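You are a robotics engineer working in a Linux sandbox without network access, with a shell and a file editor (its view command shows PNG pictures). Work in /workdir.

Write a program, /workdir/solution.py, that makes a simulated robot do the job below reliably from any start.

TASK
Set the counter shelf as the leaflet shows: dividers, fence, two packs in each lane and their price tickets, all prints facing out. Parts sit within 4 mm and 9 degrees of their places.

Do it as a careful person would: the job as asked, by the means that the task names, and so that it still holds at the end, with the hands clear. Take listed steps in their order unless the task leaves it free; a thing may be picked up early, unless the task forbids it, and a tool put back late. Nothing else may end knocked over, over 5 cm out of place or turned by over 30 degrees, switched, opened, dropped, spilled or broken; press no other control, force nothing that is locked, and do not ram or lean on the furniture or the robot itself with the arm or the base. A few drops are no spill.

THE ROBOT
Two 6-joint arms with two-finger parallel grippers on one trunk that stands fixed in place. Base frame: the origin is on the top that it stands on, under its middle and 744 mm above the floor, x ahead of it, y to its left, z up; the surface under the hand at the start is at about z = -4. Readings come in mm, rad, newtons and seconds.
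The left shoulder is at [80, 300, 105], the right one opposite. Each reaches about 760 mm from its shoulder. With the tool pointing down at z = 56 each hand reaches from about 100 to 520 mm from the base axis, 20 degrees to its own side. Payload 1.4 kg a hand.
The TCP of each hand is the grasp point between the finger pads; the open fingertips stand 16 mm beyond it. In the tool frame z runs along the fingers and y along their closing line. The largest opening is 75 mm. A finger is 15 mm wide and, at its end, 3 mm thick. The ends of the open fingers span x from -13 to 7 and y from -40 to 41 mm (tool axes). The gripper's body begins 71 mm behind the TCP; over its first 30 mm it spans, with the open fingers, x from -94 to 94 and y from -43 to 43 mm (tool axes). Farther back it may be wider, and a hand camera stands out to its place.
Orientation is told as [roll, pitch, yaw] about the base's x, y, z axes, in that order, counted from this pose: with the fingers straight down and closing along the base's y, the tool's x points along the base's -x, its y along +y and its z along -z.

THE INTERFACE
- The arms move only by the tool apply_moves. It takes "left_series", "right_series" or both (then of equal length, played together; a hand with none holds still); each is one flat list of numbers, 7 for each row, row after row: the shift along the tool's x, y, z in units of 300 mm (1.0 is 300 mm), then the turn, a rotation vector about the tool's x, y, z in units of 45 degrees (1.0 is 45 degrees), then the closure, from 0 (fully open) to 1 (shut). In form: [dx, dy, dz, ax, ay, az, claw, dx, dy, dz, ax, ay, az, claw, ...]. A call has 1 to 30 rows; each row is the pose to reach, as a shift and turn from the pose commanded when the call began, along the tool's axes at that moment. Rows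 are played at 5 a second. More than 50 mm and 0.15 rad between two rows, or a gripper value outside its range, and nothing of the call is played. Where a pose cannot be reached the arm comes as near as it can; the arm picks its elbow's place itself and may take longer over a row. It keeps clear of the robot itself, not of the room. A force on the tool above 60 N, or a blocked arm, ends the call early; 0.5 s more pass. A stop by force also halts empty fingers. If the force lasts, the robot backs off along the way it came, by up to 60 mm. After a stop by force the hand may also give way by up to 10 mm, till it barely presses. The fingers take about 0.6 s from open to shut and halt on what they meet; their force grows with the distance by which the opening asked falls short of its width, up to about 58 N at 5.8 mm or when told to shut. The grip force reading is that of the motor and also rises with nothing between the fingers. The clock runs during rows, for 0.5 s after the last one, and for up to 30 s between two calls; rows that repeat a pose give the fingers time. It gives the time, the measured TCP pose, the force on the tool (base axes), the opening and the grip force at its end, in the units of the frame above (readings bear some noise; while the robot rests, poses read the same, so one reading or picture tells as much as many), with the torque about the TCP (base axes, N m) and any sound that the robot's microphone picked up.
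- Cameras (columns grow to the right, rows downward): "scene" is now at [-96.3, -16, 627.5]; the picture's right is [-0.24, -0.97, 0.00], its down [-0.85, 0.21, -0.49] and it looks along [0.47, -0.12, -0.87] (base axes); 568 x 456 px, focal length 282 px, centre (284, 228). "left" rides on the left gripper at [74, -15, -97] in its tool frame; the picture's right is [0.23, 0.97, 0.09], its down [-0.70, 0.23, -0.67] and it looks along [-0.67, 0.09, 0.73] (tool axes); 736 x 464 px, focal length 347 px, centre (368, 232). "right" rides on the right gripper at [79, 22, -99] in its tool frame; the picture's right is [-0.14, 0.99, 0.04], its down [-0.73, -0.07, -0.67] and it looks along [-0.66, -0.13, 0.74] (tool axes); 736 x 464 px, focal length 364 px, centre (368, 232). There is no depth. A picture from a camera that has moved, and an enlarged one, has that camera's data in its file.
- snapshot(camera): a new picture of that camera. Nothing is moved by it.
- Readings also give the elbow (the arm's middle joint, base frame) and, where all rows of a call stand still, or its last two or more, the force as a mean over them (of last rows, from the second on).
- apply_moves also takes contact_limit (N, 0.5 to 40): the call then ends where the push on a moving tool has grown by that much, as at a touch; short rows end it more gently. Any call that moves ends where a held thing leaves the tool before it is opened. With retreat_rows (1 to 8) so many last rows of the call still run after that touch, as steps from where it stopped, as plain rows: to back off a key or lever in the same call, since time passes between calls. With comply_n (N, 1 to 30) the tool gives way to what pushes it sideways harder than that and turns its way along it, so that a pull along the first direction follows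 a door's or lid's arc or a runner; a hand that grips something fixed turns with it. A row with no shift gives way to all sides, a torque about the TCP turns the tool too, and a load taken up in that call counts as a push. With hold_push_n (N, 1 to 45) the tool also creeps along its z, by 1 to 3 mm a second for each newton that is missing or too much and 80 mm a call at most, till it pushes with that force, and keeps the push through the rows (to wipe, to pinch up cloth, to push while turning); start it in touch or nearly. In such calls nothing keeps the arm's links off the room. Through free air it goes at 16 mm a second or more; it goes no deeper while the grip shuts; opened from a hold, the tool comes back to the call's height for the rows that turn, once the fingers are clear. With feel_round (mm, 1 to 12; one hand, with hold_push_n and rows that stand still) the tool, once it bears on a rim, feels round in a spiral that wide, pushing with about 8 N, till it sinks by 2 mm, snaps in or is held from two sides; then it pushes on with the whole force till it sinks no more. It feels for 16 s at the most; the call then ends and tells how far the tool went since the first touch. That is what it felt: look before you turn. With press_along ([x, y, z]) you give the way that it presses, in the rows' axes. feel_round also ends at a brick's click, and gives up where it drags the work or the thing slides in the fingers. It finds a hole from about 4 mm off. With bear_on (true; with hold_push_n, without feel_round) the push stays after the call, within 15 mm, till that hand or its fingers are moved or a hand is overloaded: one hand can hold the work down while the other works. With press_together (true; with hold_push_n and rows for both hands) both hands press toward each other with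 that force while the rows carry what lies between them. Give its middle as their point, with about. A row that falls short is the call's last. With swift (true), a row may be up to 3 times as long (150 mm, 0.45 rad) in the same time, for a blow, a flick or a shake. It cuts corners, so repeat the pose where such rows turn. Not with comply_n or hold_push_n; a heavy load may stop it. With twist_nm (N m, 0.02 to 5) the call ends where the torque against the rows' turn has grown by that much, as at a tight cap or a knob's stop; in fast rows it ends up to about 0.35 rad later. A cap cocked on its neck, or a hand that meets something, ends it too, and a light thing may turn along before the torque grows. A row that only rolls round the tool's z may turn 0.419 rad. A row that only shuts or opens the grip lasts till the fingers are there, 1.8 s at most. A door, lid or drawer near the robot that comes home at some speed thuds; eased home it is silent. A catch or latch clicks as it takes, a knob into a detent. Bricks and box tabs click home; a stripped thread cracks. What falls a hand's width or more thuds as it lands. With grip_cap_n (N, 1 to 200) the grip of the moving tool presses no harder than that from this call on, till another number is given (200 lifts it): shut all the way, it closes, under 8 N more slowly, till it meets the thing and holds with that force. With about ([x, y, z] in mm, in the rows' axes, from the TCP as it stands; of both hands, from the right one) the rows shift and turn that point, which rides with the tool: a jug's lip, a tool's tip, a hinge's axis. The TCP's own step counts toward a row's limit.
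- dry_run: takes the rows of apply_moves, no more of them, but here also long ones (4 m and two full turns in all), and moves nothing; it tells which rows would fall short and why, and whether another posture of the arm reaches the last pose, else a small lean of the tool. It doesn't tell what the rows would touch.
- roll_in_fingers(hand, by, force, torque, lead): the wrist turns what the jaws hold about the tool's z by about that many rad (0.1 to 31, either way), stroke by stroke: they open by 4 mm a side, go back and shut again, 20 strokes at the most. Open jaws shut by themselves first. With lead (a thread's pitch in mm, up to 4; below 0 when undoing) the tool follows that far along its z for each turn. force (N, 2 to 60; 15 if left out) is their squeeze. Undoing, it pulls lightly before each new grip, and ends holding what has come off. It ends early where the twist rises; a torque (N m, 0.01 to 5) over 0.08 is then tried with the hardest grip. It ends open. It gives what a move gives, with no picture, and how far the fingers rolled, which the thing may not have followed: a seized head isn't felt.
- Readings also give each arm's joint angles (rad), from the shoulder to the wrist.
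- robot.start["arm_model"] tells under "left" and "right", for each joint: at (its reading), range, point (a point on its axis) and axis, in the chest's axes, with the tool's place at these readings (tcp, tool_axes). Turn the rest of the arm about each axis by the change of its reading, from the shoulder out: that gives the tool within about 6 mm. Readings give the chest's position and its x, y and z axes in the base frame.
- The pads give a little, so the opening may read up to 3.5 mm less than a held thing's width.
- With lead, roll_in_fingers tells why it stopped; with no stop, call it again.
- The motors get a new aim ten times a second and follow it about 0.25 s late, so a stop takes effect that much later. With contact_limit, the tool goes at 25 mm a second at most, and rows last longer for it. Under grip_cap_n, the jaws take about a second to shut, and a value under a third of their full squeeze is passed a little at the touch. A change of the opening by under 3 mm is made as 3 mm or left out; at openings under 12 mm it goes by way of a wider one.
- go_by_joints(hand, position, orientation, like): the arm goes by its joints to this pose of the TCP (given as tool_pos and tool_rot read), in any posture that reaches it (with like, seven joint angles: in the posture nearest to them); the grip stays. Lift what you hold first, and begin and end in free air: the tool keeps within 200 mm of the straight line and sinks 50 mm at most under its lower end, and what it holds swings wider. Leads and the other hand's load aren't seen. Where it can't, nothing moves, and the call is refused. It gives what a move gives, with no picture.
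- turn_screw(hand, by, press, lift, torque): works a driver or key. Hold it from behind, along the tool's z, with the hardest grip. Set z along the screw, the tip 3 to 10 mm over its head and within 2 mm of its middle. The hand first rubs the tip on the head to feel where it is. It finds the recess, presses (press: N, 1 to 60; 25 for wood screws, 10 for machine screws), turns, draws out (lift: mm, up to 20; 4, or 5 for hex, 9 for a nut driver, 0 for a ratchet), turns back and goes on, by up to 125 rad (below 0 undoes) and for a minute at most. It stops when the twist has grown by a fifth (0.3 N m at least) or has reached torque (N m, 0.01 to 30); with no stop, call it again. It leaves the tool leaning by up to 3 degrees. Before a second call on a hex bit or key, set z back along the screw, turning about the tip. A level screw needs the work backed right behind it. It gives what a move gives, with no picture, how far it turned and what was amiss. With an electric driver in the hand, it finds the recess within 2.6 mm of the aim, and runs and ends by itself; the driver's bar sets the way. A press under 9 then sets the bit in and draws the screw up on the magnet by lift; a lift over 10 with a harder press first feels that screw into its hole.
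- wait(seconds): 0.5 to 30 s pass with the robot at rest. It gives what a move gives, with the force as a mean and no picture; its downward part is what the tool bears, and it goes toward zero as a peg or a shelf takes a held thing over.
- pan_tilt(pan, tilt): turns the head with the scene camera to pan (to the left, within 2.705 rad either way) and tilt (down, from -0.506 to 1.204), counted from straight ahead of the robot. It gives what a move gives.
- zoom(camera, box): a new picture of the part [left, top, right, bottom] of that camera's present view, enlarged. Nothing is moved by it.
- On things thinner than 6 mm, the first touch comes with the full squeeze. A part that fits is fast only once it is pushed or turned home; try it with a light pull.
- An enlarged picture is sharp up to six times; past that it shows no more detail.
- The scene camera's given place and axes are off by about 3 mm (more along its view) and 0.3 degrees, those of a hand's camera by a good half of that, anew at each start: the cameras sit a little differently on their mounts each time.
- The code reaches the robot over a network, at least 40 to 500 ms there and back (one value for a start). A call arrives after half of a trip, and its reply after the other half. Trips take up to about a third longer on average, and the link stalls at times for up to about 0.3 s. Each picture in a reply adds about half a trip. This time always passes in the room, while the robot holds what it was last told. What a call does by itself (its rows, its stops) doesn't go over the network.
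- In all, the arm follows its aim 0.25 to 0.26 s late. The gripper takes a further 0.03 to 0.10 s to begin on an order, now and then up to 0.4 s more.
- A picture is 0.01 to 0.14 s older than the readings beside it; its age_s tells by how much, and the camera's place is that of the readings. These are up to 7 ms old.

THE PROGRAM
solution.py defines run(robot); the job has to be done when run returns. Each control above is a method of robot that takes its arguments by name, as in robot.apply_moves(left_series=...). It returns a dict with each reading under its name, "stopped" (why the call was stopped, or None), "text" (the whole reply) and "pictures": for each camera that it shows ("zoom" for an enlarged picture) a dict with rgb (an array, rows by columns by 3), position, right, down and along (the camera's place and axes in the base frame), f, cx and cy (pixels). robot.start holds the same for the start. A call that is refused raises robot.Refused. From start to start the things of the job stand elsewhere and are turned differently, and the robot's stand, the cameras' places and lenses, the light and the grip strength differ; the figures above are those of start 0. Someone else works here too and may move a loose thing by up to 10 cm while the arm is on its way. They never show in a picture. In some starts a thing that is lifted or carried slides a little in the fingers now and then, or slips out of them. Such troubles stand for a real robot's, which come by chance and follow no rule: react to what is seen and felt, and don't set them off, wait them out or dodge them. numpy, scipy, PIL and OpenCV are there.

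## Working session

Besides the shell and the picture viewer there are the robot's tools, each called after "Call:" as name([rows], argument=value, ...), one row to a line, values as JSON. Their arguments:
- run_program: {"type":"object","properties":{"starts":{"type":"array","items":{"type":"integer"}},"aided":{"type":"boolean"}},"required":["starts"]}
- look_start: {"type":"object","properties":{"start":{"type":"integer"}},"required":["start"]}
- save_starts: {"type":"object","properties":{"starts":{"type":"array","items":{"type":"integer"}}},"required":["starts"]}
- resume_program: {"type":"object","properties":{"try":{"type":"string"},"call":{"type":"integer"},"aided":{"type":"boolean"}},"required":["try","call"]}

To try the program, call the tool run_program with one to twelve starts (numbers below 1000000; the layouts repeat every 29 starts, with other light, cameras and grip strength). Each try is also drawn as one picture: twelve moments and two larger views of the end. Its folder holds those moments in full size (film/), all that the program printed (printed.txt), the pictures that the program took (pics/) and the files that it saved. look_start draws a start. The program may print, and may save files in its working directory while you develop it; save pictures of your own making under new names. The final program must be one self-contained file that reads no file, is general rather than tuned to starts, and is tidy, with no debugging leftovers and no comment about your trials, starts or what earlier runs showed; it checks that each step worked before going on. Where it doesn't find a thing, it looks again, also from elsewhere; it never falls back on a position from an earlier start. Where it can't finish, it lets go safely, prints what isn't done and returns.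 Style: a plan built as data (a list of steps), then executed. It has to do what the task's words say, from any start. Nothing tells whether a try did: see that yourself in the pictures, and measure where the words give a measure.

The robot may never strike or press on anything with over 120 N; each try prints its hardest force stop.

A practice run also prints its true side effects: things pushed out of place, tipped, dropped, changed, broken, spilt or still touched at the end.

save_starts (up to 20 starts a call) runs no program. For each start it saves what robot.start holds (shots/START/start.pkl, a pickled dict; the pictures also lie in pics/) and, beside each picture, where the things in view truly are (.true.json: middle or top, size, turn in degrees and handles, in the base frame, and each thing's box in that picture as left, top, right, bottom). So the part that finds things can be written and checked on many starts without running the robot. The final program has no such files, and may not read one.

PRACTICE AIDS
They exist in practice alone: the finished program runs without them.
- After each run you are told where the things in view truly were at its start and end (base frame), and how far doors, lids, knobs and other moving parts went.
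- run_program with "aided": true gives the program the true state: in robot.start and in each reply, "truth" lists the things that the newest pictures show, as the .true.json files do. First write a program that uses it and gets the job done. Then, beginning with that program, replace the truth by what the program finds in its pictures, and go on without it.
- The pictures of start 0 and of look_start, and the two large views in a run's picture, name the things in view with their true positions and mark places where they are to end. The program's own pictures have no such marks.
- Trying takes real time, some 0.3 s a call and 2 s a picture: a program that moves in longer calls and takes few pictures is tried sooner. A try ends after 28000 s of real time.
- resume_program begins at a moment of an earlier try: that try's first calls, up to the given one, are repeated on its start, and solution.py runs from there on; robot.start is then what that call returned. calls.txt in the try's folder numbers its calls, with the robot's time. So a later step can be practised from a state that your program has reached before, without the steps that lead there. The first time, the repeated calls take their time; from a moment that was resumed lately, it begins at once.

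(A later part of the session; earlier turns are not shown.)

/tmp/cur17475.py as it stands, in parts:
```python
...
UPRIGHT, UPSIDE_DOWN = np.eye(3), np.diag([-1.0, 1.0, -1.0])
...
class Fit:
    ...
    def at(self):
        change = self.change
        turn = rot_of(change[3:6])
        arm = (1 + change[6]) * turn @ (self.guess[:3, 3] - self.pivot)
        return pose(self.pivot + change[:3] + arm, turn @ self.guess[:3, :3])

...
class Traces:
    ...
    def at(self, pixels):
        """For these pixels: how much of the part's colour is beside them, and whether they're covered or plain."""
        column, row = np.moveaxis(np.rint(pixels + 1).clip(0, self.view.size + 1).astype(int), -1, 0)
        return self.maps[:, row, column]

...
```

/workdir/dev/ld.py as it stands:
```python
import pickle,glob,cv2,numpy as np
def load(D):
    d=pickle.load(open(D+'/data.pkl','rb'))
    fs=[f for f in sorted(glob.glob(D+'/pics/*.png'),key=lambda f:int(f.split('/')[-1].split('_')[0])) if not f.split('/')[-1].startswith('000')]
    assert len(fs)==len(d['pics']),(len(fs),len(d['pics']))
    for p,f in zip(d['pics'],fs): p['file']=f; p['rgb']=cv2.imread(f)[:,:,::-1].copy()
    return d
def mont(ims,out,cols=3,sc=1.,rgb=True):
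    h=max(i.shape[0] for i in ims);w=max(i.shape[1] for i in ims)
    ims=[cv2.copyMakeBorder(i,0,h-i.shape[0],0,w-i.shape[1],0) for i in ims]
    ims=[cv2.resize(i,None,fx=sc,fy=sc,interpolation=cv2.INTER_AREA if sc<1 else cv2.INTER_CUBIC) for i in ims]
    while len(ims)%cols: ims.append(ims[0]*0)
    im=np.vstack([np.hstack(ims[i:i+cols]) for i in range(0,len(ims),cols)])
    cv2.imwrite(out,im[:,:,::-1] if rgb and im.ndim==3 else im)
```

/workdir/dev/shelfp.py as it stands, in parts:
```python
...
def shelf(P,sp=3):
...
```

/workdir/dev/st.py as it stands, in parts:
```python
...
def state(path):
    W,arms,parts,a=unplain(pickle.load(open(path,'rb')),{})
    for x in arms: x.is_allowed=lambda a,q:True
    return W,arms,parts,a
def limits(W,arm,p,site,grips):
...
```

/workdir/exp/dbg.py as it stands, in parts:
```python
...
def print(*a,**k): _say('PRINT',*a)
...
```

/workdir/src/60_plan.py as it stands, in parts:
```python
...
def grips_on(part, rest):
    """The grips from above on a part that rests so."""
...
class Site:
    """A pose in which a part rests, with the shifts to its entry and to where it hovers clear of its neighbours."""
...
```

```bash
cd /workdir && cat src/45_world.py src/24_body.py src/50_arm.py
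```

```text
# ---------------------------------------------------------------------------
# What is known of the table
# ---------------------------------------------------------------------------

# The least merit of a find, and between which distances from the shelf it is looked for.
SOUGHT = {"pack": (0.6, 0, 700), "sign": (0.25, 320, 800), "fence": (0.45, 0, 500), "divider": (0.55, 0, 480),
          "ticket": (0.55, 0, 500)}
CLUTTER_CELLS, CLUTTER_HEIGHT = 10, 45.0
# How far apart two plates in one rack are at the most, and how far the rack reaches round each of them.
RACK_LENGTH, RACK_REACH = 130.0, 40.0


class World:
    """The things of the job, and where the table is free."""

    def __init__(self):
        self.shelf, self.leaflet, self.sign, self.lanes = Thing("shelf"), Thing("leaflet"), Thing("sign"), None
        self.parts = [Thing("divider") for _ in range(3)] + [Thing("fence")]
        self.parts += [Thing(kind, colour) for kind in ("pack", "pack", "ticket") for colour in COLOURS]
        self.walls = self.clutter = Boxes()
        self.bare, self.taken, self.racks = (np.zeros(GRID.shape[:2], bool) for _ in range(3))

    @property
    def known(self):
        return [thing for thing in (self.shelf, self.leaflet, self.sign, *self.parts) if thing.at is not None]

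    @property
    def missing(self):
        return [part for part in self.parts if part.at is None]

    @property
    def loose(self):
        return [part for part in self.parts if part.at is not None and part.seat is None]

    @property
    def seated(self):
        return [part for part in self.parts if part.seat is not None]

    @property
    def loose_plates(self):
        return [part for part in self.loose if part.kind != "pack"]

    def scenery(self, things):
        """The edges of these things as one shape, with all known things to hide them."""
        rows, count = [], 0
        for thing in things:
            rows.append(thing.shape.placed_rows(thing.at, thing.scale))
            rows[-1][:, 12] += count * (rows[-1][:, 12] >= 0)
            count += len(thing.shape.body)
        return Shape(bodies(things) + bodies(self.known, things), np.vstack(rows))

    def balance(self, view):
        """Set the view's white by the table."""
        points = level(TABLE, 10)[10:32, 25:80].reshape(-1, 3)
        view.balance(points[view.sees(points, bodies(self.parts))])
        return view

    def move_shelf(self, at):
        self.shelf.at = at
        for part in self.seated:
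            part.at = at @ part.seat

    def seat_of(self, at):
        """This pose in the shelf's frame, or None if it lies outside the shelf."""
        seat = inverse(self.shelf.at) @ at
        return seat if np.all(np.abs(seat[:2, 3]) < self.shelf.half[:2]) else None

    def put(self, part, at):
        """Note where a part rests; with None, that it is in a hand or lost."""
        part.last, part.at, part.seat = part.at, at, None if at is None else self.seat_of(at)

    def lose(self, part):
        """Note that a part is not where it was thought to be."""
        part.not_at.append(part.at)
        self.put(part, None)

    def is_taken(self, part, at):
        """Whether the middle of this pose lies in another part of the same kind."""
        fellows = bodies((other for other in self.parts if other.kind == part.kind), [part])
        return Boxes(at[:3, 3], np.eye(3), (0, 0, 0)).clearance(fellows, 6)[0] < 5

    def free_poses(self, part, rest, shunned):
        """Poses in which the part can rest so on bare table, each with the space that is left round it."""
        half = np.abs(rest) @ part.half
        free = ndimage.binary_closing(self.bare, iterations=2) & ~self.taken
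        free &= ~shadow(bodies(self.known, [part]) + self.clutter + shunned, TABLE)
        space = CELL * ndimage.distance_transform_edt(free)
        spots, out = GRID[::8, ::8][space[::8, ::8] > 10], []
        outline = np.array([(x, y, 0) for x in np.linspace(-1, 1, 9) for y in (-1, 1)]) * half
        for turn in map(rot_z, np.arange(12) * math.pi / 6):
            cells = (spots[:, None] + (outline @ turn.T)[:, :2] - GRID[0, 0]) / CELL
            left = ndimage.map_coordinates(space, cells.transpose(2, 0, 1), order=0).min(axis=1)
            good, left, chosen = spots[left > 10], left[left > 10], set()
            stretch = [np.abs(np.linalg.norm(good - base[:2], axis=1) - 300) for base in ARM_BASE.values()]
            for awkward in (*stretch, np.maximum(*stretch)):
                order = np.argsort(awkward / 100 + 25 / left)
                chosen.update(order[apart(good[order], 60, 8)])
            out += [(pose((*good[k], TABLE + half[2]), turn @ rest), left[k]) for k in chosen]
        return out

    def take_in_fixtures(self, view, overview):
        """Find the shelf, the leaflet and the walls, as far as they are not known."""
        if not self.lanes:
            fit = find_shelf(view, self.shelf)
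            if fit:
                self.move_shelf(fit.at)
                for thing in (self.shelf, *self.parts):
                    thing.scale = fit.scale
        if self.shelf.at is not None and not self.lanes:
            leaflet, self.lanes = find_leaflet(view, overview, self.shelf)
            if leaflet:
                self.leaflet = leaflet
                self.walls = find_walls(overview, leaflet, bodies(self.known))

    def take_in_parts(self, view):
        """Find in this view what is missing, and note which way the parts face and where the table is bare."""
        wanted, distance = self.missing, np.linalg.norm(GRID - self.shelf.at[:2, 3], axis=-1)
        for kind, (least, near, far) in SOUGHT.items():
            region = ~shadow(self.walls, TABLE) & (distance >= near) & (distance < far)
            self.seek(view, kind, least, region)
            fellows = [plate for plate in self.loose_plates if plate.kind == kind]
            self.seek(view, kind, least, shadow(bodies(fellows).grown(90), TABLE) if fellows else region)
        self.note_facing(view, wanted)
        self.note_table(view)

    def take_in_fallen(self, part, at):
        """Note a part that was found with any face up."""
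        if at[2, 2] < -0.7:
            at = at @ HEADSTAND
        if np.linalg.norm(lean_of(at)) < 0.08:
            at = pose(at[:3, 3], rot_of(lean_of(at)) @ at[:3, :3])
        self.put(part, at)
        self.taken &= self.racks | ~shadow(part.body().grown(30), TABLE)
        self.note_clutter()

    def seek(self, view, kind, least, region):
        """Give the best finds in this region to the missing things of one kind."""
        wanted = [each for each in (self.sign, *self.parts) if each.kind == kind and each.at is None]
        foot = TABLE + RACK_FLOOR * self.shelf.scale * (kind != "pack")
        finds = [(*find, colour) for colour, thing in {each.colour: each for each in wanted}.items()
                 for find in find_parts(view, thing, foot, self.known, region) if find[0] > least]
        for _ in wanted:
            offers = [(merit - 0.25 * self.doubts(thing, at), thing, at, hue) for merit, hue, at, colour in finds
                      for thing in wanted if thing.colour == colour and thing.at is None]
            for merit, thing, at, hue in sorted(offers, key=lambda offer: -offer[0]):
                if merit > least and self.hue_suits(thing, hue) and self.has_room(thing, at):
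                    self.note_find(thing, at, hue)
                    break

    def note_find(self, thing, at, hue):
        """Note where a thing stands. A plate that seemed to stand inside a pack was only the pack's edge."""
        for plate in self.loose_plates if thing.kind == "pack" else ():
            if plate.body().clearance(thing.body(at), 9)[0] < 1:
                plate.at = None
        thing.at, thing.hue, thing.front = at, hue, 0.0

    def doubts(self, thing, at):
        """How much speaks against a find: that it was wrong before, or that it isn't in the rack of its kind."""
        strays = thing.kind != "pack" and any(
            gap(plate.at, at)[0] > RACK_LENGTH if plate.kind == thing.kind else gap(plate.at, at)[0] < RACK_REACH
            for plate in self.loose_plates)
        return strays + sum(gap(wrong, at)[0] < 10 for wrong in thing.not_at)

    def hue_suits(self, thing, hue):
        """Whether the hue is of the thing's colour and of no other, going by those found on things of its kind."""
        found = [(other.colour, other.hue) for other in self.known if other.kind == thing.kind]

        def suits(colour):
            steps = [(np.sign(COLOURS.index(colour) - COLOURS.index(other)), hue - seen) for other, seen in found]
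            return (HUES[colour][0] < hue < HUES[colour][1]
                    and all(order * step > 4 if order else abs(step) < 9 for order, step in steps))

        return thing.colour is None or list(filter(suits, COLOURS)) == [thing.colour]

    def has_room(self, thing, at):
        others = bodies(self.known, self.loose_plates if thing.kind == "pack" else ())
        return thing.body(at).clearance(others + self.walls, 9)[0] > (4 if thing.kind == "divider" else -4)

    def note_facing(self, view, parts):
        """Weigh the print that the view shows on these parts, and turn their poses to match it."""
        for part in parts:
            if part.kind in PRINTED_BANDS and part.at is not None:
                blockers = bodies(self.known, [part])
                part.top += Face(view, part, blockers).top_evidence()
                if part.top < 0:
                    self.put(part, part.at @ HEADSTAND)
                    part.top, part.front = -part.top, 0.0
                part.front += Face(view, part, blockers).front_evidence()
                if part.front < 0:
                    self.put(part, part.at @ HALF_TURN)
                    part.front = -part.front

    def note_table(self, view):
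        """Note where the view shows bare table, and where something unknown."""
        points = level(TABLE + 10)
        hidden = shadow(bodies(self.known).grown(6) + view.blockers, TABLE + 10, view.eye)
        seen = view.shows(points) & ~hidden & ~shadow(self.walls.grown(25), TABLE) & (GRID[..., 0] > 40)
        seen &= np.linalg.norm(GRID - view.eye[:2], axis=-1) < 1.6 * view.eye[2]
        _, saturation, brightness = view.tint(points)
        self.taken |= seen & ndimage.binary_opening((saturation > 0.3) | (brightness < 0.3))
        self.bare |= seen & (saturation < 0.2) & (ndimage.morphological_gradient(brightness, 2) < 0.1)
        self.bare |= shadow(bodies(part for part in self.parts if part.kind == "pack").grown(8), TABLE)
        self.racks |= shadow(bodies(self.loose_plates).grown(60), TABLE)
        self.note_clutter()

    def note_clutter(self):
        """Stand boxes wherever something unknown is on the table."""
        tiles = [mask.reshape(-1, CLUTTER_CELLS, mask.shape[1] // CLUTTER_CELLS, CLUTTER_CELLS).mean(axis=(1, 3))
                 for mask in (self.taken, self.racks)]
        side = CELL * CLUTTER_CELLS
        self.clutter = joined(boxes([(x, x + side), (y, y + side), (TABLE, TABLE + height)]) for (x, y), height in zip(
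            GRID[::CLUTTER_CELLS, ::CLUTTER_CELLS][tiles[0] > 0.1],
            np.where(tiles[1] > 0, RACK_TOP * self.shelf.scale, CLUTTER_HEIGHT)[tiles[0] > 0.1]))


# ---------------------------------------------------------------------------
# The robot's own body
# ---------------------------------------------------------------------------

FULL_OPENING = 75.0
# Slices of a finger from its tip on: range in z, back edge in x, thickness.
FINGER = (((9, 16), -10, 3), ((2, 9), -16, 4), ((-6, 2), -23, 5), ((-14, -6), -30, 6.5), ((-22, -14), -37, 10),
          ((-30, -22), -43, 14), ((-39, -30), -50, 18), ((-50, -39), -72, 23), ((-64, -50), -94, 24))
PALM = boxes([(-94, 8), (-43, 43), (-90, -64)])
POLE = (boxes([(-46, 70), (-58, 58), (-20, 15)])
        + boxes([(-17, 17), (-17, 17), (0, 560)]).placed(pose((12, 0, 0), rot_y(-0.233))))


def gripper_body(opening, camera=None):
    """The gripper in the tool's frame; with the camera's place, also the camera on its stalk."""
    half = opening / 2
    spans = [[(back, 7), (side * half, side * (half + thick)), z] for z, back, thick in FINGER for side in (-1, 1)]
    spans += [[(-94, 8), (-43, 43), (-90, -70)], [(-94, 8), (-half - 24, half + 24), (-76, -64)],
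              [(-75, -13), (-31, 31), (-200, -88)]]
    if camera is not None:
        spans += [[(c - 17, c + 17) for c in camera + (8, 0, -8)],
                  [(-13, camera[0]), (min(0, camera[1]) - 7, max(0, camera[1]) + 7), (camera[2] - 18, camera[2])]]
    return boxes(*spans)


def fingers_body(opening):
    return gripper_body(opening)[:2 * len(FINGER)]


def stand_body(hand):
    return boxes([(-40, 40), (-102, 102), (-125, -88)]).placed(pose(ARM_BASE[hand]))


def pillar_body(hand):
    """The stand with the round room that the shoulder turns in."""
    turns = [pose(ARM_BASE[hand], rot_z(k * math.pi / 4)) for k in range(4)]
    return stand_body(hand) + boxes([(-48, 48), (-20, 20), (-88, 35)]).placed(turns)


# The boxes of the links, each in the frame of the joint that carries it.
LINKS = boxes([(-42, 42), (-42, 42), (-88, -35)], [(-30, 55), (-45, 45), (-45, 35)],
              [(-30, 30), (-30, 30), (30, 230)], [(-36, 36), (-42, 42), (228, 300)],
              [(-90, 0), (-42, 42), (-25, 90)], [(-88, -32), (-28, 28), (90, 215)], [(-93, -27), (-40, 40), (212, 278)],
              [(-122, -30), (-33, 33), (30, 107)])
LINK_JOINTS = [0, 0, 1, 1, 2, 2, 2, 3]


def arm_body(hand, postures):
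    """The links of an arm, without the gripper, in each of these postures."""
    frames = []
    for q in np.reshape(postures, (-1, 6)):
        joints, plane = chain(hand, q)[0], rot_z(q[0])
        frames.append([pose(joints[k], plane @ rot_y(q[1:k + 1].sum())) for k in range(4)])
    frames = np.array(frames)[:, LINK_JOINTS]
    return Boxes((frames[..., :3, :3] @ LINKS.centres[..., None])[..., 0] + frames[..., :3, 3],
                 frames[..., :3, :3], np.tile(LINKS.halves, (len(frames), 1)))


# ---------------------------------------------------------------------------
# An arm, and where it truly is
# ---------------------------------------------------------------------------

# Expected errors: joint zeros (6), sag of shoulder and elbow (2), place (3), lean (2) and scale of the stand.
# Then shifts and turns: of the camera on its bracket, of the tool as it is just now, and of a held part.
ERROR_SPREAD = np.repeat([0.03, 0.006, 7.0, 0.004, 0.008, 1.3, 0.003, 1.8, 0.005, 0], [6, 2, 3, 2, 1, 3, 3, 3, 3, 6])
BRACKET, PASSING, SLIDE = slice(14, 20), slice(20, 26), slice(26, 32)
# How a part may have shifted and turned between the fingers, in the tool's axes.
SLIDING = np.r_[np.zeros(26), 1.0, 0.4, 1.0, 0.01, 0.02, 0.005]
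# Where else to look for it: how far it may have dropped and swung.
SLIDE_DROPS, SLIDE_SWINGS = (0, 5, 11, 17), (0, -0.12, 0.12, -0.24, 0.24)
# How far the tool may shift and turn all at once, as a joint falls through its play.
BACKLASH = np.repeat([0, 2.0, 0.012, 0], [20, 3, 3, 6])


def nudge(change):
    return pose(change[:3], rot_of(change[3:]))


class Arm:
    """Maps between postures as read and poses in the world, and learns that map from pictures (a Kalman filter)."""

    def __init__(self, hand, mount, is_allowed):
        self.hand, self.mount, self.base = hand, mount, ARM_BASE[hand]
        self.is_allowed = is_allowed  # tells whether the robot lets an arm take a posture
        self.q = self.opening = self.grip_force = None
        self.part = self.grasp = None  # what the hand holds, and its pose in the tool's frame when it was taken
        self.forget()

    def forget(self):
        self.errors, self.covariance, self.sightings = 0 * ERROR_SPREAD, np.diag(ERROR_SPREAD ** 2), 0

    def arrive(self, q):
        """The farther the arm has gone, the less is left of the tool's passing error."""
        kept = np.ones_like(self.errors)
        kept[PASSING] = 0.96 * math.exp(-way_length([q if self.q is None else self.q, q]) / 600)
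        self.q, self.errors = q, kept * self.errors
        self.covariance = np.outer(kept, kept) * self.covariance + np.diag((1 - kept ** 2) * ERROR_SPREAD ** 2)

    def hold(self, part, grasp=None):
        self.part, self.grasp = part, grasp
        self.errors[SLIDE] = self.covariance[SLIDE] = self.covariance[:, SLIDE] = 0
        self.covariance += np.diag(0.8 * SLIDING) ** 2

    @staticmethod
    def bend(q, errors):
        upper, fore = math.sin(q[1]), math.sin(q[1] + q[2] - FOREARM_BEND)
        return errors[:6] + (0, errors[6] * (upper + 0.7 * fore), errors[7] * fore, 0, 0, 0)

    def tool(self, q=None, errors=None):
        """The tool's pose in the world."""
        q, errors = self.q if q is None else q, self.errors if errors is None else errors
        tool, lean, passing = forward(self.hand, q + self.bend(q, errors)), rot_of((*errors[11:13], 0)), errors[PASSING]
        position = self.base + errors[8:11] + passing[:3] + (1 + errors[13]) * lean @ (tool[:3, 3] - self.base)
        return pose(position, rot_of(passing[3:]) @ lean @ tool[:3, :3])

    def camera(self, q=None, errors=None):
        return self.tool(q, errors) @ self.mount @ nudge((self.errors if errors is None else errors)[BRACKET])

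    def held(self, errors=None):
        """The held part's pose in the tool's frame."""
        return nudge((self.errors if errors is None else errors)[SLIDE]) @ self.grasp

    def load(self):
        return self.part.body(self.held()) if self.part else Boxes()

    def reach(self, tool, margin=0.0):
        """The posture that brings the tool to this pose, or None."""
        errors, passing, lean = self.errors, self.errors[PASSING], rot_of((*self.errors[11:13], 0))
        position = self.base + lean.T @ (tool[:3, 3] - self.base - errors[8:11] - passing[:3]) / (1 + errors[13])
        bent = posture(self.hand, pose(position, lean.T @ rot_of(-passing[3:]) @ tool[:3, :3]), -0.2)
        if bent is None:
            return None
        q = bent - self.bend(bent - errors[:6], errors)
        return q if min((np.minimum(q, bent) - Q_LOW).min(), (Q_HIGH - np.maximum(q, bent)).min()) >= margin else None

    def reach_leaning(self, tool, pivot, most, margin=0.03):
        """As reach, but the tool may lean outward about the pivot, by as little as will do."""
        across = unit(np.cross(tool[:3, 3] - self.base, UP))
        for lean in np.arange(0, most + 1e-6, 0.025):
            q = self.reach(pose(pivot, rot_of(lean * across)) @ pose(-pivot) @ tool, margin)
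            if q is not None:
                return q
        return None

    def rates(self, seems, pivot):
        """How a pose that depends on the errors shifts, and turns about the pivot, with each of them."""
        undo, steps = inverse(seems(self.errors)), np.maximum(0.01 * ERROR_SPREAD, 1e-4)
        moves = np.array([seems(self.errors + step) @ undo for step in np.diag(steps)])
        return np.hstack([moves[:, :3] @ (*pivot, 1) - pivot, moves[:, (2, 0, 1), (1, 2, 0)]]).T / steps

    def doubt(self, q):
        """The variance of the TCP's place in this posture, as the hand's camera would judge it."""
        rates = self.rates(lambda errors: self.camera(q, errors), self.tool(q)[:3, 3])[:3]
        return np.trace(rates @ self.covariance @ rates.T)

    def learn(self, view, shape, scale, seems, noise, blockers):
        """Learn from a shape whose pose in the view is seems(errors). Returns the fit."""
        tcp = self.tool()[:3, 3]
        rates = self.rates(seems, tcp)
        gain = self.covariance @ rates.T
        spread = rates @ gain + np.diag(np.repeat([noise, noise / 350], 3) ** 2)
        loose = np.vstack([np.linalg.cholesky(spread), np.zeros(6)])
        fit = Fit([view], shape, seems(self.errors), scale, loose, tcp, blockers)
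        if fit.search(5000 if self.sightings < 4 else 800).verdict:
            information = fit.information[:6, :6]
            self.errors = self.errors + gain @ np.linalg.solve(spread, fit.change[:6])
            learnt = gain @ information @ np.linalg.solve(np.eye(6) + spread @ information, gain.T)
            self.covariance = self.covariance - (learnt + learnt.T) / 2
        return fit

    def locate(self, view, scenery, noise):
        """Learn from how the hand's view shows scenery whose places are known this well. Returns the verdict."""
        def seems(errors):
            return view.at @ inverse(self.camera(None, errors))

        errors, covariance, outcomes = self.errors, self.covariance, []
        for jolted in (False, True):
            self.errors, self.covariance = errors, covariance + np.diag(jolted * BACKLASH) ** 2
            fit = self.learn(view, scenery, 1.0, seems, noise, self.load().placed(self.tool()).grown(2.5))
            outcomes.append((fit.support - jolted * (0.03 + 5 / (fit.seen + 1)), self.errors, self.covariance, fit))
            if fit.support > 0.85:
                break
        _, self.errors, self.covariance, fit = max(outcomes, key=lambda each: each[0])
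        view.move_to(self.camera())
        verdict = fit.verdict if fit.seen > 150 else None
        self.sightings += bool(verdict)
        return verdict

    def watch_part(self, hand_view, scene_view, blockers):
        """Learn from how the views show the held part, which now and then slides far. Returns their verdicts."""
        def in_scene(errors):
            return self.tool(None, errors) @ self.held(errors)

        def in_hand(errors):
            return hand_view.at @ inverse(self.camera(None, errors)) @ in_scene(errors)

        errors, covariance, outcomes = self.errors, self.covariance, []
        down = -self.tool()[2, :3] * (1, 0, 1)
        for slid, drop, swing in ((False, 0, 0), *itertools.product([True], SLIDE_DROPS, SLIDE_SWINGS)):
            self.errors, self.covariance = errors.copy(), covariance + np.diag((2.5 if slid else 0.3) * SLIDING) ** 2
            self.errors[SLIDE] += (*drop * down, 0, swing, 0)
            fits = [self.learn(view, self.part.shape, self.part.scale, seems, noise, blockers)
                    for view, seems, noise in ((hand_view, in_hand, 0.3), (scene_view, in_scene, 0.6))]
            shown = sum(fit.support * fit.seen for fit in fits)
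            support = (shown + 10 - 6 * slid) / (sum(fit.seen for fit in fits) + 20)
            rarity = 0.02 * slid + 0.002 * np.linalg.norm((self.errors - errors)[SLIDE] / SLIDING[SLIDE])
            if not slid or shown > outcomes[0][1] + 4:
                outcomes.append((support - rarity, shown, self.errors, self.covariance, fits))
        *_, self.errors, self.covariance, fits = max(outcomes, key=lambda each: each[0])
        return [fit.verdict for fit in fits]
```

```bash
cd /workdir/dev && cat lib.py | head -40; cat > q1.py <<'E'
from st import *
W,arms,parts,a=state('/workdir/runs/068_start203/state252.pkl')
p=parts[0]; print(p,p.at.round(2))
for t in W.loose: print(t,t.at[:3,3].round())
src=Site(W,p,p.at)
print('source')
for arm in arms: limits(W,arm,p,src,grips_on(p,UPRIGHT))
for turn in p.likenesses:
    t=Site(W,p,W.shelf.at@a[0]@turn); print('target',t.at[:3,3].round())
    for arm in arms: limits(W,arm,p,t,grips_on(p,UPRIGHT))
print(arms[1].errors.round(3))
E
python3 q1.py
```

```text
import sys,glob,os,time; sys.path.insert(0,'/workdir/dev'); os.chdir('/workdir')
from ld import *
for _f in sorted(glob.glob('/workdir/src/*.py')): exec(compile(open(_f).read(),_f,'exec'))
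np.set_printoptions(precision=2,suppress=True,linewidth=200)
def draw(view,pts,im=None,col=(255,0,255),k=1):
    if im is None: im=cv2.resize(view.rgb.clip(0,255).astype(np.uint8),None,fx=k,fy=k,interpolation=cv2.INTER_CUBIC)
    for u in (view.pixels(pts)+.5)*k-.5: cv2.circle(im,tuple(np.rint(u*16).astype(int).clip(-1e6,1e6).astype(int)),10,col,-1,cv2.LINE_AA,4)
    return im
def scat(x,y,c=None,w=260,h=200,title=''):
    im=np.full((h,w,3),255,np.uint8); x=np.array(x,float); y=np.array(y,float); cv2.rectangle(im,(0,0),(w-1,h-1),(0,0,0))
    fx=lambda v:int(10+(v-x.min())/(np.ptp(x)+1e-9)*(w-20)); fy=lambda v:int(h-18-(v-y.min())/(np.ptp(y)+1e-9)*(h-36))
    cv2.line(im,(fx(0),0),(fx(0),h),(200,200,200)) if x.min()<0<x.max() else 0; cv2.line(im,(0,fy(0)),(w,fy(0)),(200,200,200)) if y.min()<0<y.max() else 0
    for i in range(len(x)): cv2.circle(im,(fx(x[i]),fy(y[i])),2,(255,0,0) if c is None or c[i]>0 else (0,0,255),-1)
    cv2.putText(im,f'{title} y {y.min():.1f}..{y.max():.1f}',(3,12),0,.4,(0,0,0)); cv2.putText(im,f'x {x.min():.2f}..{x.max():.2f}',(3,h-4),0,.4,(0,0,0)); return im
def wire(view,B,im,col=(255,0,255),k=1):
    for c in B.corners():
        if view.local(c)[:,2].min()<10: continue
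        u=((view.pixels(c)+.5)*k-.5)*16
        for i in range(8):
            for b in (1,2,4):
                if not i&b: cv2.line(im,tuple(map(int,u[i])),tuple(map(int,u[i|b])),col,1,cv2.LINE_AA,4)
    return im
def img(view,k=1): return cv2.resize(view.rgb.clip(0,255).astype(np.uint8),None,fx=k,fy=k,interpolation=cv2.INTER_CUBIC if k>1 else cv2.INTER_AREA)
def qread(r,h):
    j=r[h+'_joint angles']; g=1 if h=='left' else -1
    return np.array([-g*j[0],j[1],j[3],j[4],g*(j[5]-math.pi/2),g*j[6]])
yellow ticket [[  -0.13    0.99    0.    150.63]
 [  -0.99   -0.13    0.   -314.44]
 [   0.     -0.      1.     17.02]
 [   0.      0.      0.      1.  ]]
orange ticket [ 180. -324.   17.]
yellow ticket [ 151. -314.   17.]
blue ticket [ 129. -395.   17.]
source
   left [ 17.  -3. -12.  18.  -9.] (-9, 'pillars', (0, 18)) [-16.   0.  13.] 52 [ 0.8  0.  -0.6] [0. 1. 0.] inf
   left [ 18.  -3. -14.  17.  -9.] (-11, 'pillars', (0, 18)) [-16.   0.  10.] 52 [ 0.8  0.  -0.6] [0. 1. 0.] inf
   left [ 18.  -5. -16.  21. -10.] (-13, 'pillars', (0, 18)) [-16.   0.  14.] 46 [ 0.7  0.  -0.7] [0. 1. 0.] inf
   left [ 17.  -5. -16.  16. -11.] (-13, 'pillars', (0, 18)) [-6.  0. 13.] 52 [ 0.8  0.  -0.6] [0. 1. 0.] inf
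   left [ 18.  -5. -16.  18. -10.] (-13, 'pillars', (0, 18)) [-16.   0.  11.] 46 [ 0.7  0.  -0.7] [0. 1. 0.] inf
   left [ 17.  -5. -16.  15. -11.] (-13, 'pillars', (0, 18)) [-6.  0. 10.] 52 [ 0.8  0.  -0.6] [0. 1. 0.] inf
   right [15.  0.  4. 55.  2.] (0, 'blue ticket', (0, 10)) [14.  0. 17.] 28 [-0.5  0.  -0.9] [0. 1. 0.] 5.5
   right [14.  6. -2. 55.  0.] (1, 'pillars', (0, 18)) [13.  0. 18.] 20 [-0.3  0.  -0.9] [0. 1. 0.] inf
   right [14.  4. -2. 55.  0.] (1, 'pillars', (0, 18)) [13.  0. 15.] 20 [-0.3  0.  -0.9] [0. 1. 0.] inf
   right [15. -2.  4. 55.  2.] (-2, 'blue ticket', (0, 10)) [14.  0. 14.] 28 [-0.5  0.  -0.9] [0. 1. 0.] inf
   right [15.  2. -2. 55. -4.] (1, 'pillars', (0, 18)) [ 4.  0. 17.] 28 [-0.5  0.  -0.9] [0. 1. 0.] inf
   right [15. -1. -2. 55. -4.] (-1, 'blue ticket', (0, 14)) [ 4.  0. 14.] 28 [-0.5  0.  -0.9] [0. 1. 0.] inf
target [ 339. -107.   27.]
   left [22.  9.  6. 55. 46.] (9, 'shelf', (0, 1)) [11.  0. 19.] 10 [-0.2  0.  -1. ] [ 0. -1.  0.] 1.2
   left [22.  9.  6. 55. 46.] (9, 'shelf', (0, 1)) [ 1.  0. 19.] 10 [-0.2  0.  -1. ] [ 0. -1.  0.] 1.5
   left [21.  6.  6. 55. 46.] (6, 'shelf', (0, 1)) [11.  0. 16.] 10 [-0.2  0.  -1. ] [ 0. -1.  0.] 1.2
   left [21.  9.  6. 55. 46.] (9, 'shelf', (0, 1)) [-9.  0. 19.] 10 [-0.2  0.  -1. ] [ 0. -1.  0.] 2.4
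   left [22.  6.  6. 55. 46.] (6, 'shelf', (0, 1)) [ 1.  0. 16.] 10 [-0.2  0.  -1. ] [ 0. -1.  0.] 1.5
   left [21.  6.  6. 55. 46.] (6, 'shelf', (0, 1)) [-9.  0. 16.] 10 [-0.2  0.  -1. ] [ 0. -1.  0.] 2.2
   right [21.  9.  7. 33. 46.] (9, 'red ticket', (0, 6)) [-10.   0.  19.] 0 [ 0.  0. -1.] [ 0. -1.  0.] 0.7
   right [21.  9.  7. 43. 46.] (9, 'yellow pack', (0, 16)) [ 0.  0. 19.] 0 [ 0.  0. -1.] [ 0. -1.  0.] 0.7
   right [21.  9.  7. 51. 46.] (9, 'yellow pack', (0, 16)) [10.  0. 19.] 0 [ 0.  0. -1.] [ 0. -1.  0.] 0.7
   right [21.  7.  6. 55. 46.] (7, 'shelf', (0, 0)) [14.  0. 17.] 28 [-0.5  0.  -0.9] [ 0. -1.  0.] 0.7
   right [21.  9.  6. 55. 46.] (9, 'shelf', (0, 0)) [11.  0. 19.] 10 [-0.2  0.  -1. ] [ 0. -1.  0.] 0.8
   right [21.  9.  6. 55. 46.] (9, 'shelf', (0, 0)) [ 1.  0. 19.] 10 [-0.2  0.  -1. ] [ 0. -1.  0.] 0.8
[-0.01 -0.   -0.    0.02  0.02 -0.04  0.   -0.    8.82 -3.7  -1.72 -0.   -0.01  0.   -1.08  0.16  1.29 -0.    0.    0.   -0.16 -0.11  0.12  0.    0.   -0.   -0.   -0.   -0.   -0.   -0.   -0.  ]
```

View /workdir/runs/068_start203/film.png

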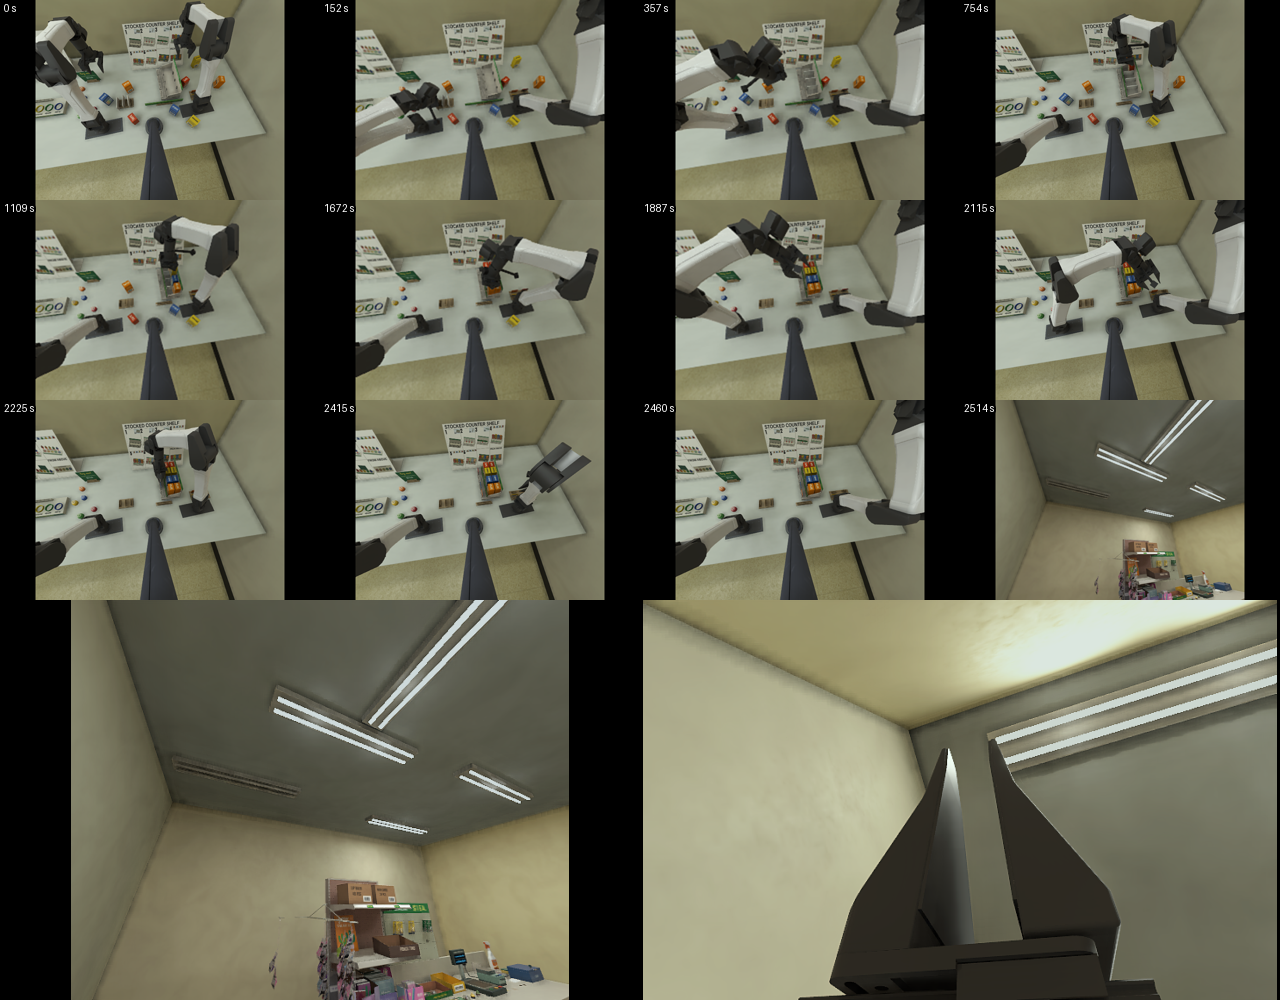

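```bash
cd /workdir && cat src/70_rig.py; grep -n "pan_tilt" exp/dbg.py
```

```text
# ---------------------------------------------------------------------------
# Driving the robot
# ---------------------------------------------------------------------------

# How far friction lets each joint trail its aim. Shaking the aim by this much brings the joint onto it.
FRICTION = np.array([4, 18, -14, 11, 12, 10]) / 1000
# How far each joint gives under a torque, in rad for each N mm.
COMPLIANCE = 1e-3 / np.array([80, 80, 80, 25, 25, 25])
# The lift, in N, that an arm needs with each kind of part in its hand.
LIFT = {None: 0.3, "pack": 1.2, "divider": 0.5, "fence": 0.7, "ticket": 0.4}
# By how much a squeezed carton widens again when it is let go.
SPRING_BACK = 1.3
# With a lower grip force, in N, the fingers hold nothing.
LEAST_HOLD = 1.5


class Setback(Exception):
    """Something went otherwise than planned; the job takes stock and tries again."""


class Rig:
    """The robot's controls, in terms of postures and views."""

    def __init__(self, robot):
        self.robot, self.pictures = robot, robot.start["pictures"]
        mounts = [inverse(forward(hand, self.posture_in(robot.start, hand))) @ camera_pose(self.pictures[hand])
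                  for hand in HANDS]
        self.arms = [Arm(hand, mount, self.is_allowed) for hand, mount in zip(HANDS, mounts)]
        self.read(robot.start)
        self.aim = {arm: arm.q for arm in self.arms}
        self.trim = {arm: np.zeros(3) for arm in self.arms}  # a learnt shift in x and y, and a further lift in N
        self.closure = dict.fromkeys(self.arms, 0.0)
        self.adrift = set(self.arms)  # the arms whose aims are only roughly known

    @staticmethod
    def posture_in(reply, hand):
        j, side = reply[f"{hand}_joint angles"], 1 if hand == "left" else -1
        return np.array([-side * j[0], j[1], j[3], j[4], side * (j[5] - math.pi / 2), side * j[6]])

    def read(self, reply):
        for arm in self.arms:
            arm.arrive(self.posture_in(reply, arm.hand))
            arm.opening, arm.grip_force = reply[f"{arm.hand}_gripper_width"], reply[f"{arm.hand}_grasp_force"]
        return reply

    def wake(self, arm):
        """Raise an arm from where it starts, and park it."""
        self.pin(arm, arm.q - (0, 0.12, 0, 0, 0, 0))
        q = self.aim[arm]
        self.travel(arm, [q, np.array([q[0], q[1] - 0.4, 1.25, 1.3, 0, q[5]]), PARKED])

    def pin(self, arm, q):
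        """Go by the joints to a posture close by, so that the arm's aim is known exactly."""
        tool = forward(arm.hand, q)
        position, angles = tool[:3, 3], Rotation.from_matrix(tool[:3, :3] @ TOOL_DOWN).as_euler("xyz")
        with suppress(self.robot.Refused):
            self.read(self.robot.go_by_joints(hand=arm.hand, position=position.tolist(), orientation=angles.tolist()))
            self.aim[arm] = q
            self.adrift.discard(arm)

    def series(self, arm, postures):
        """The rows that take the arm from its present aim through these postures."""
        rows, undo = [], inverse(forward(arm.hand, self.aim[arm]))
        for q in postures:
            step = undo @ forward(arm.hand, q)
            rows += [*step[:3, 3] / 300, *vector_of(step[:3, :3]) * 4 / math.pi, self.closure[arm]]
        return {f"{arm.hand}_series": list(map(float, rows))}

    def is_allowed(self, arm, q):
        """Ask the robot, without moving, whether the arm may take this posture."""
        corners = self.aim[arm], READY, np.r_[q[0], 0.25, 1.6, 1.1, q[4:]], q
        way = [each for a, b in zip(corners, corners[1:]) for each in np.linspace(a, b, 4)[1:]]
        way += [q - FRICTION / 2, q + FRICTION / 2]
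        with suppress(self.robot.Refused):
            return "short" not in self.robot.dry_run(**self.series(arm, way))["text"]
        return False

    def play(self, arm, postures, patience=8, **options):
        """Aim the arm at these postures in turn. A stop is a setback, unless a light hold was taken for a lost one."""
        for first in range(0, len(postures), 30):
            some = postures[first:first + 30]
            try:
                reply = self.read(self.robot.apply_moves(**self.series(arm, some), **options))
            except self.robot.Refused as refusal:
                raise Setback(f"a move was refused: {refusal}") from refusal
            ends_short = f" {len(some)} (row" in reply["text"] or way_length([arm.q, some[-1]]) > 15
            trouble = reply["stopped"] or ("out of reach" in reply["text"] and ends_short and "it fell short")
            self.aim[arm] = some[-1]
            if trouble:
                self.aim, self.adrift = {each: each.q for each in self.arms}, set(self.arms)
                alarm = re.search(r"row (\d+).*held thing left", trouble)
                if not (alarm and arm.grip_force > LEAST_HOLD and patience):
                    raise Setback(f"the {arm.hand} arm: {trouble}")
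                next_one, *rest = postures[first + int(alarm[1]) - 1:]
                return self.play(arm, [*steps_between(arm.hand, arm.q, next_one), *rest], patience - 1, **options)

    def trimmed(self, arm, q):
        """The aim that brings the arm to this posture in spite of its sag."""
        rates, (x, y, lift) = jacobian(arm.hand, q), self.trim[arm]
        shift = np.linalg.lstsq(rates, [x, y, 0, 0, 0, 0], rcond=None)[0].clip(-0.04, 0.04)
        return (q + shift + COMPLIANCE * rates[2] * (lift + LIFT[arm.part and arm.part.kind])).clip(Q_LOW, Q_HIGH)

    def follow(self, arm, postures):
        self.play(arm, [self.trimmed(arm, q) for q in postures])

    def travel(self, arm, corners):
        """Go through free air by these postures, of which the first is the present one."""
        if arm in self.adrift or np.abs(self.trim[arm][:2]).max() > 2.5:
            self.trim[arm] *= 0
            self.pin(arm, self.trimmed(arm, arm.q))
        corners = [self.aim[arm], *corners[1:]]
        self.follow(arm, [q for a, b in zip(corners, corners[1:]) for q in steps_between(arm.hand, a, b)])

    def glide(self, arm, postures):
        """Go slowly through these postures, shaking off the joints' friction. Returns how far off the last it rests."""
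        strengths = np.r_[np.ones(len(postures)), np.linspace(1.5, 0.45, 8), 0]
        shakes = np.outer(strengths * (-1.0) ** np.arange(len(strengths)), FRICTION)
        self.follow(arm, [*postures, *[postures[-1]] * 9] + shakes)
        return (arm.tool() - arm.tool(postures[-1]))[:3, 3]

    def settle(self, arm, postures):
        """Glide through free air, and learn from how far off the arm came to rest."""
        off = self.glide(arm, postures)
        if np.any(np.abs(off) > (8, 8, 18)):
            self.trim[arm] *= 0
            self.adrift.add(arm)
            raise Setback(f"something holds the {arm.hand} arm back")
        steady = 0.8 * off - 0.5 * off.clip((-1, -1, -2), (1, 1, 2))
        give = COMPLIANCE @ jacobian(arm.hand, arm.q)[2] ** 2
        self.trim[arm] = (self.trim[arm] - steady / (1, 1, give)).clip((-5, -5, -1), (5, 5, 4))

    def load(self, arm, part, grasp):
        """Note that the closed fingers hold this part."""
        part.press_in(grasp[1, :3], 2 * np.abs(grasp[1, :3]) @ part.half - arm.opening)
        arm.hold(part, grasp)
        self.trim[arm][2] = 0

    def unload(self, arm):
        arm.part.press_in(arm.grasp[1, :3], -SPRING_BACK)
        arm.hold(None)
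        self.trim[arm][2] = 0

    def open_to(self, arm, opening, force):
        self.closure[arm] = 1 - min(opening / FULL_OPENING, 1.0)
        self.play(arm, [self.aim[arm]] * 3, grip_cap_n=force)

    def body(self):
        """The robot as it stands now."""
        return POLE + joined(stand_body(arm.hand) + arm_body(arm.hand, arm.q + arm.bend(arm.q, arm.errors)).grown(5)
                             + gripper_body(arm.opening, arm.mount[:3, 3]).placed(arm.tool()).grown(2)
                             for arm in self.arms)

    def hand_view(self, arm):
        picture = self.robot.snapshot(camera=arm.hand)["pictures"][arm.hand]
        fingers = fingers_body(arm.opening).placed(arm.tool()).grown(1.5)
        return View(picture, arm.camera(), fingers + POLE + joined(
            stand_body(each.hand) + arm_body(each.hand, each.q)[:3] for each in self.arms))

    def zoom(self, corner, share):
        size = np.array(self.pictures["scene"]["rgb"].shape[1::-1])
        box = np.r_[corner * size, (corner + share) * size]
        return self.robot.zoom(camera="scene", box=box.tolist())["pictures"]["zoom"]

    def close_view(self, body):
        """The scene camera's view, enlarged round these boxes."""
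        whole = View(self.pictures["scene"])
        places = whole.pixels(body.corners().reshape(-1, 3)) / whole.size
        share = np.clip(np.ptp(places, axis=0).max(), 1 / 6, 1)
        corner = ((places.min(axis=0) + places.max(axis=0) - share) / 2).clip(0, 1 - share)
        return View(self.zoom(corner, share), blockers=self.body())

    def overview(self):
        return View(self.robot.snapshot(camera="scene")["pictures"]["scene"], blockers=self.body())

    def sharp_overview(self):
        """The scene camera's whole view, pieced together from enlarged pictures."""
        tiles = [[self.zoom(np.array([column, row]) / 4, 0.25) for column in range(4)] for row in range(4)]
        pieced = {**tiles[0][0], "rgb": np.vstack([np.hstack([tile["rgb"] for tile in row]) for row in tiles])}
        return View(pieced, blockers=self.body())
127:        _judge(robot); robot.pan_tilt(pan=2.6,tilt=-.5)
```

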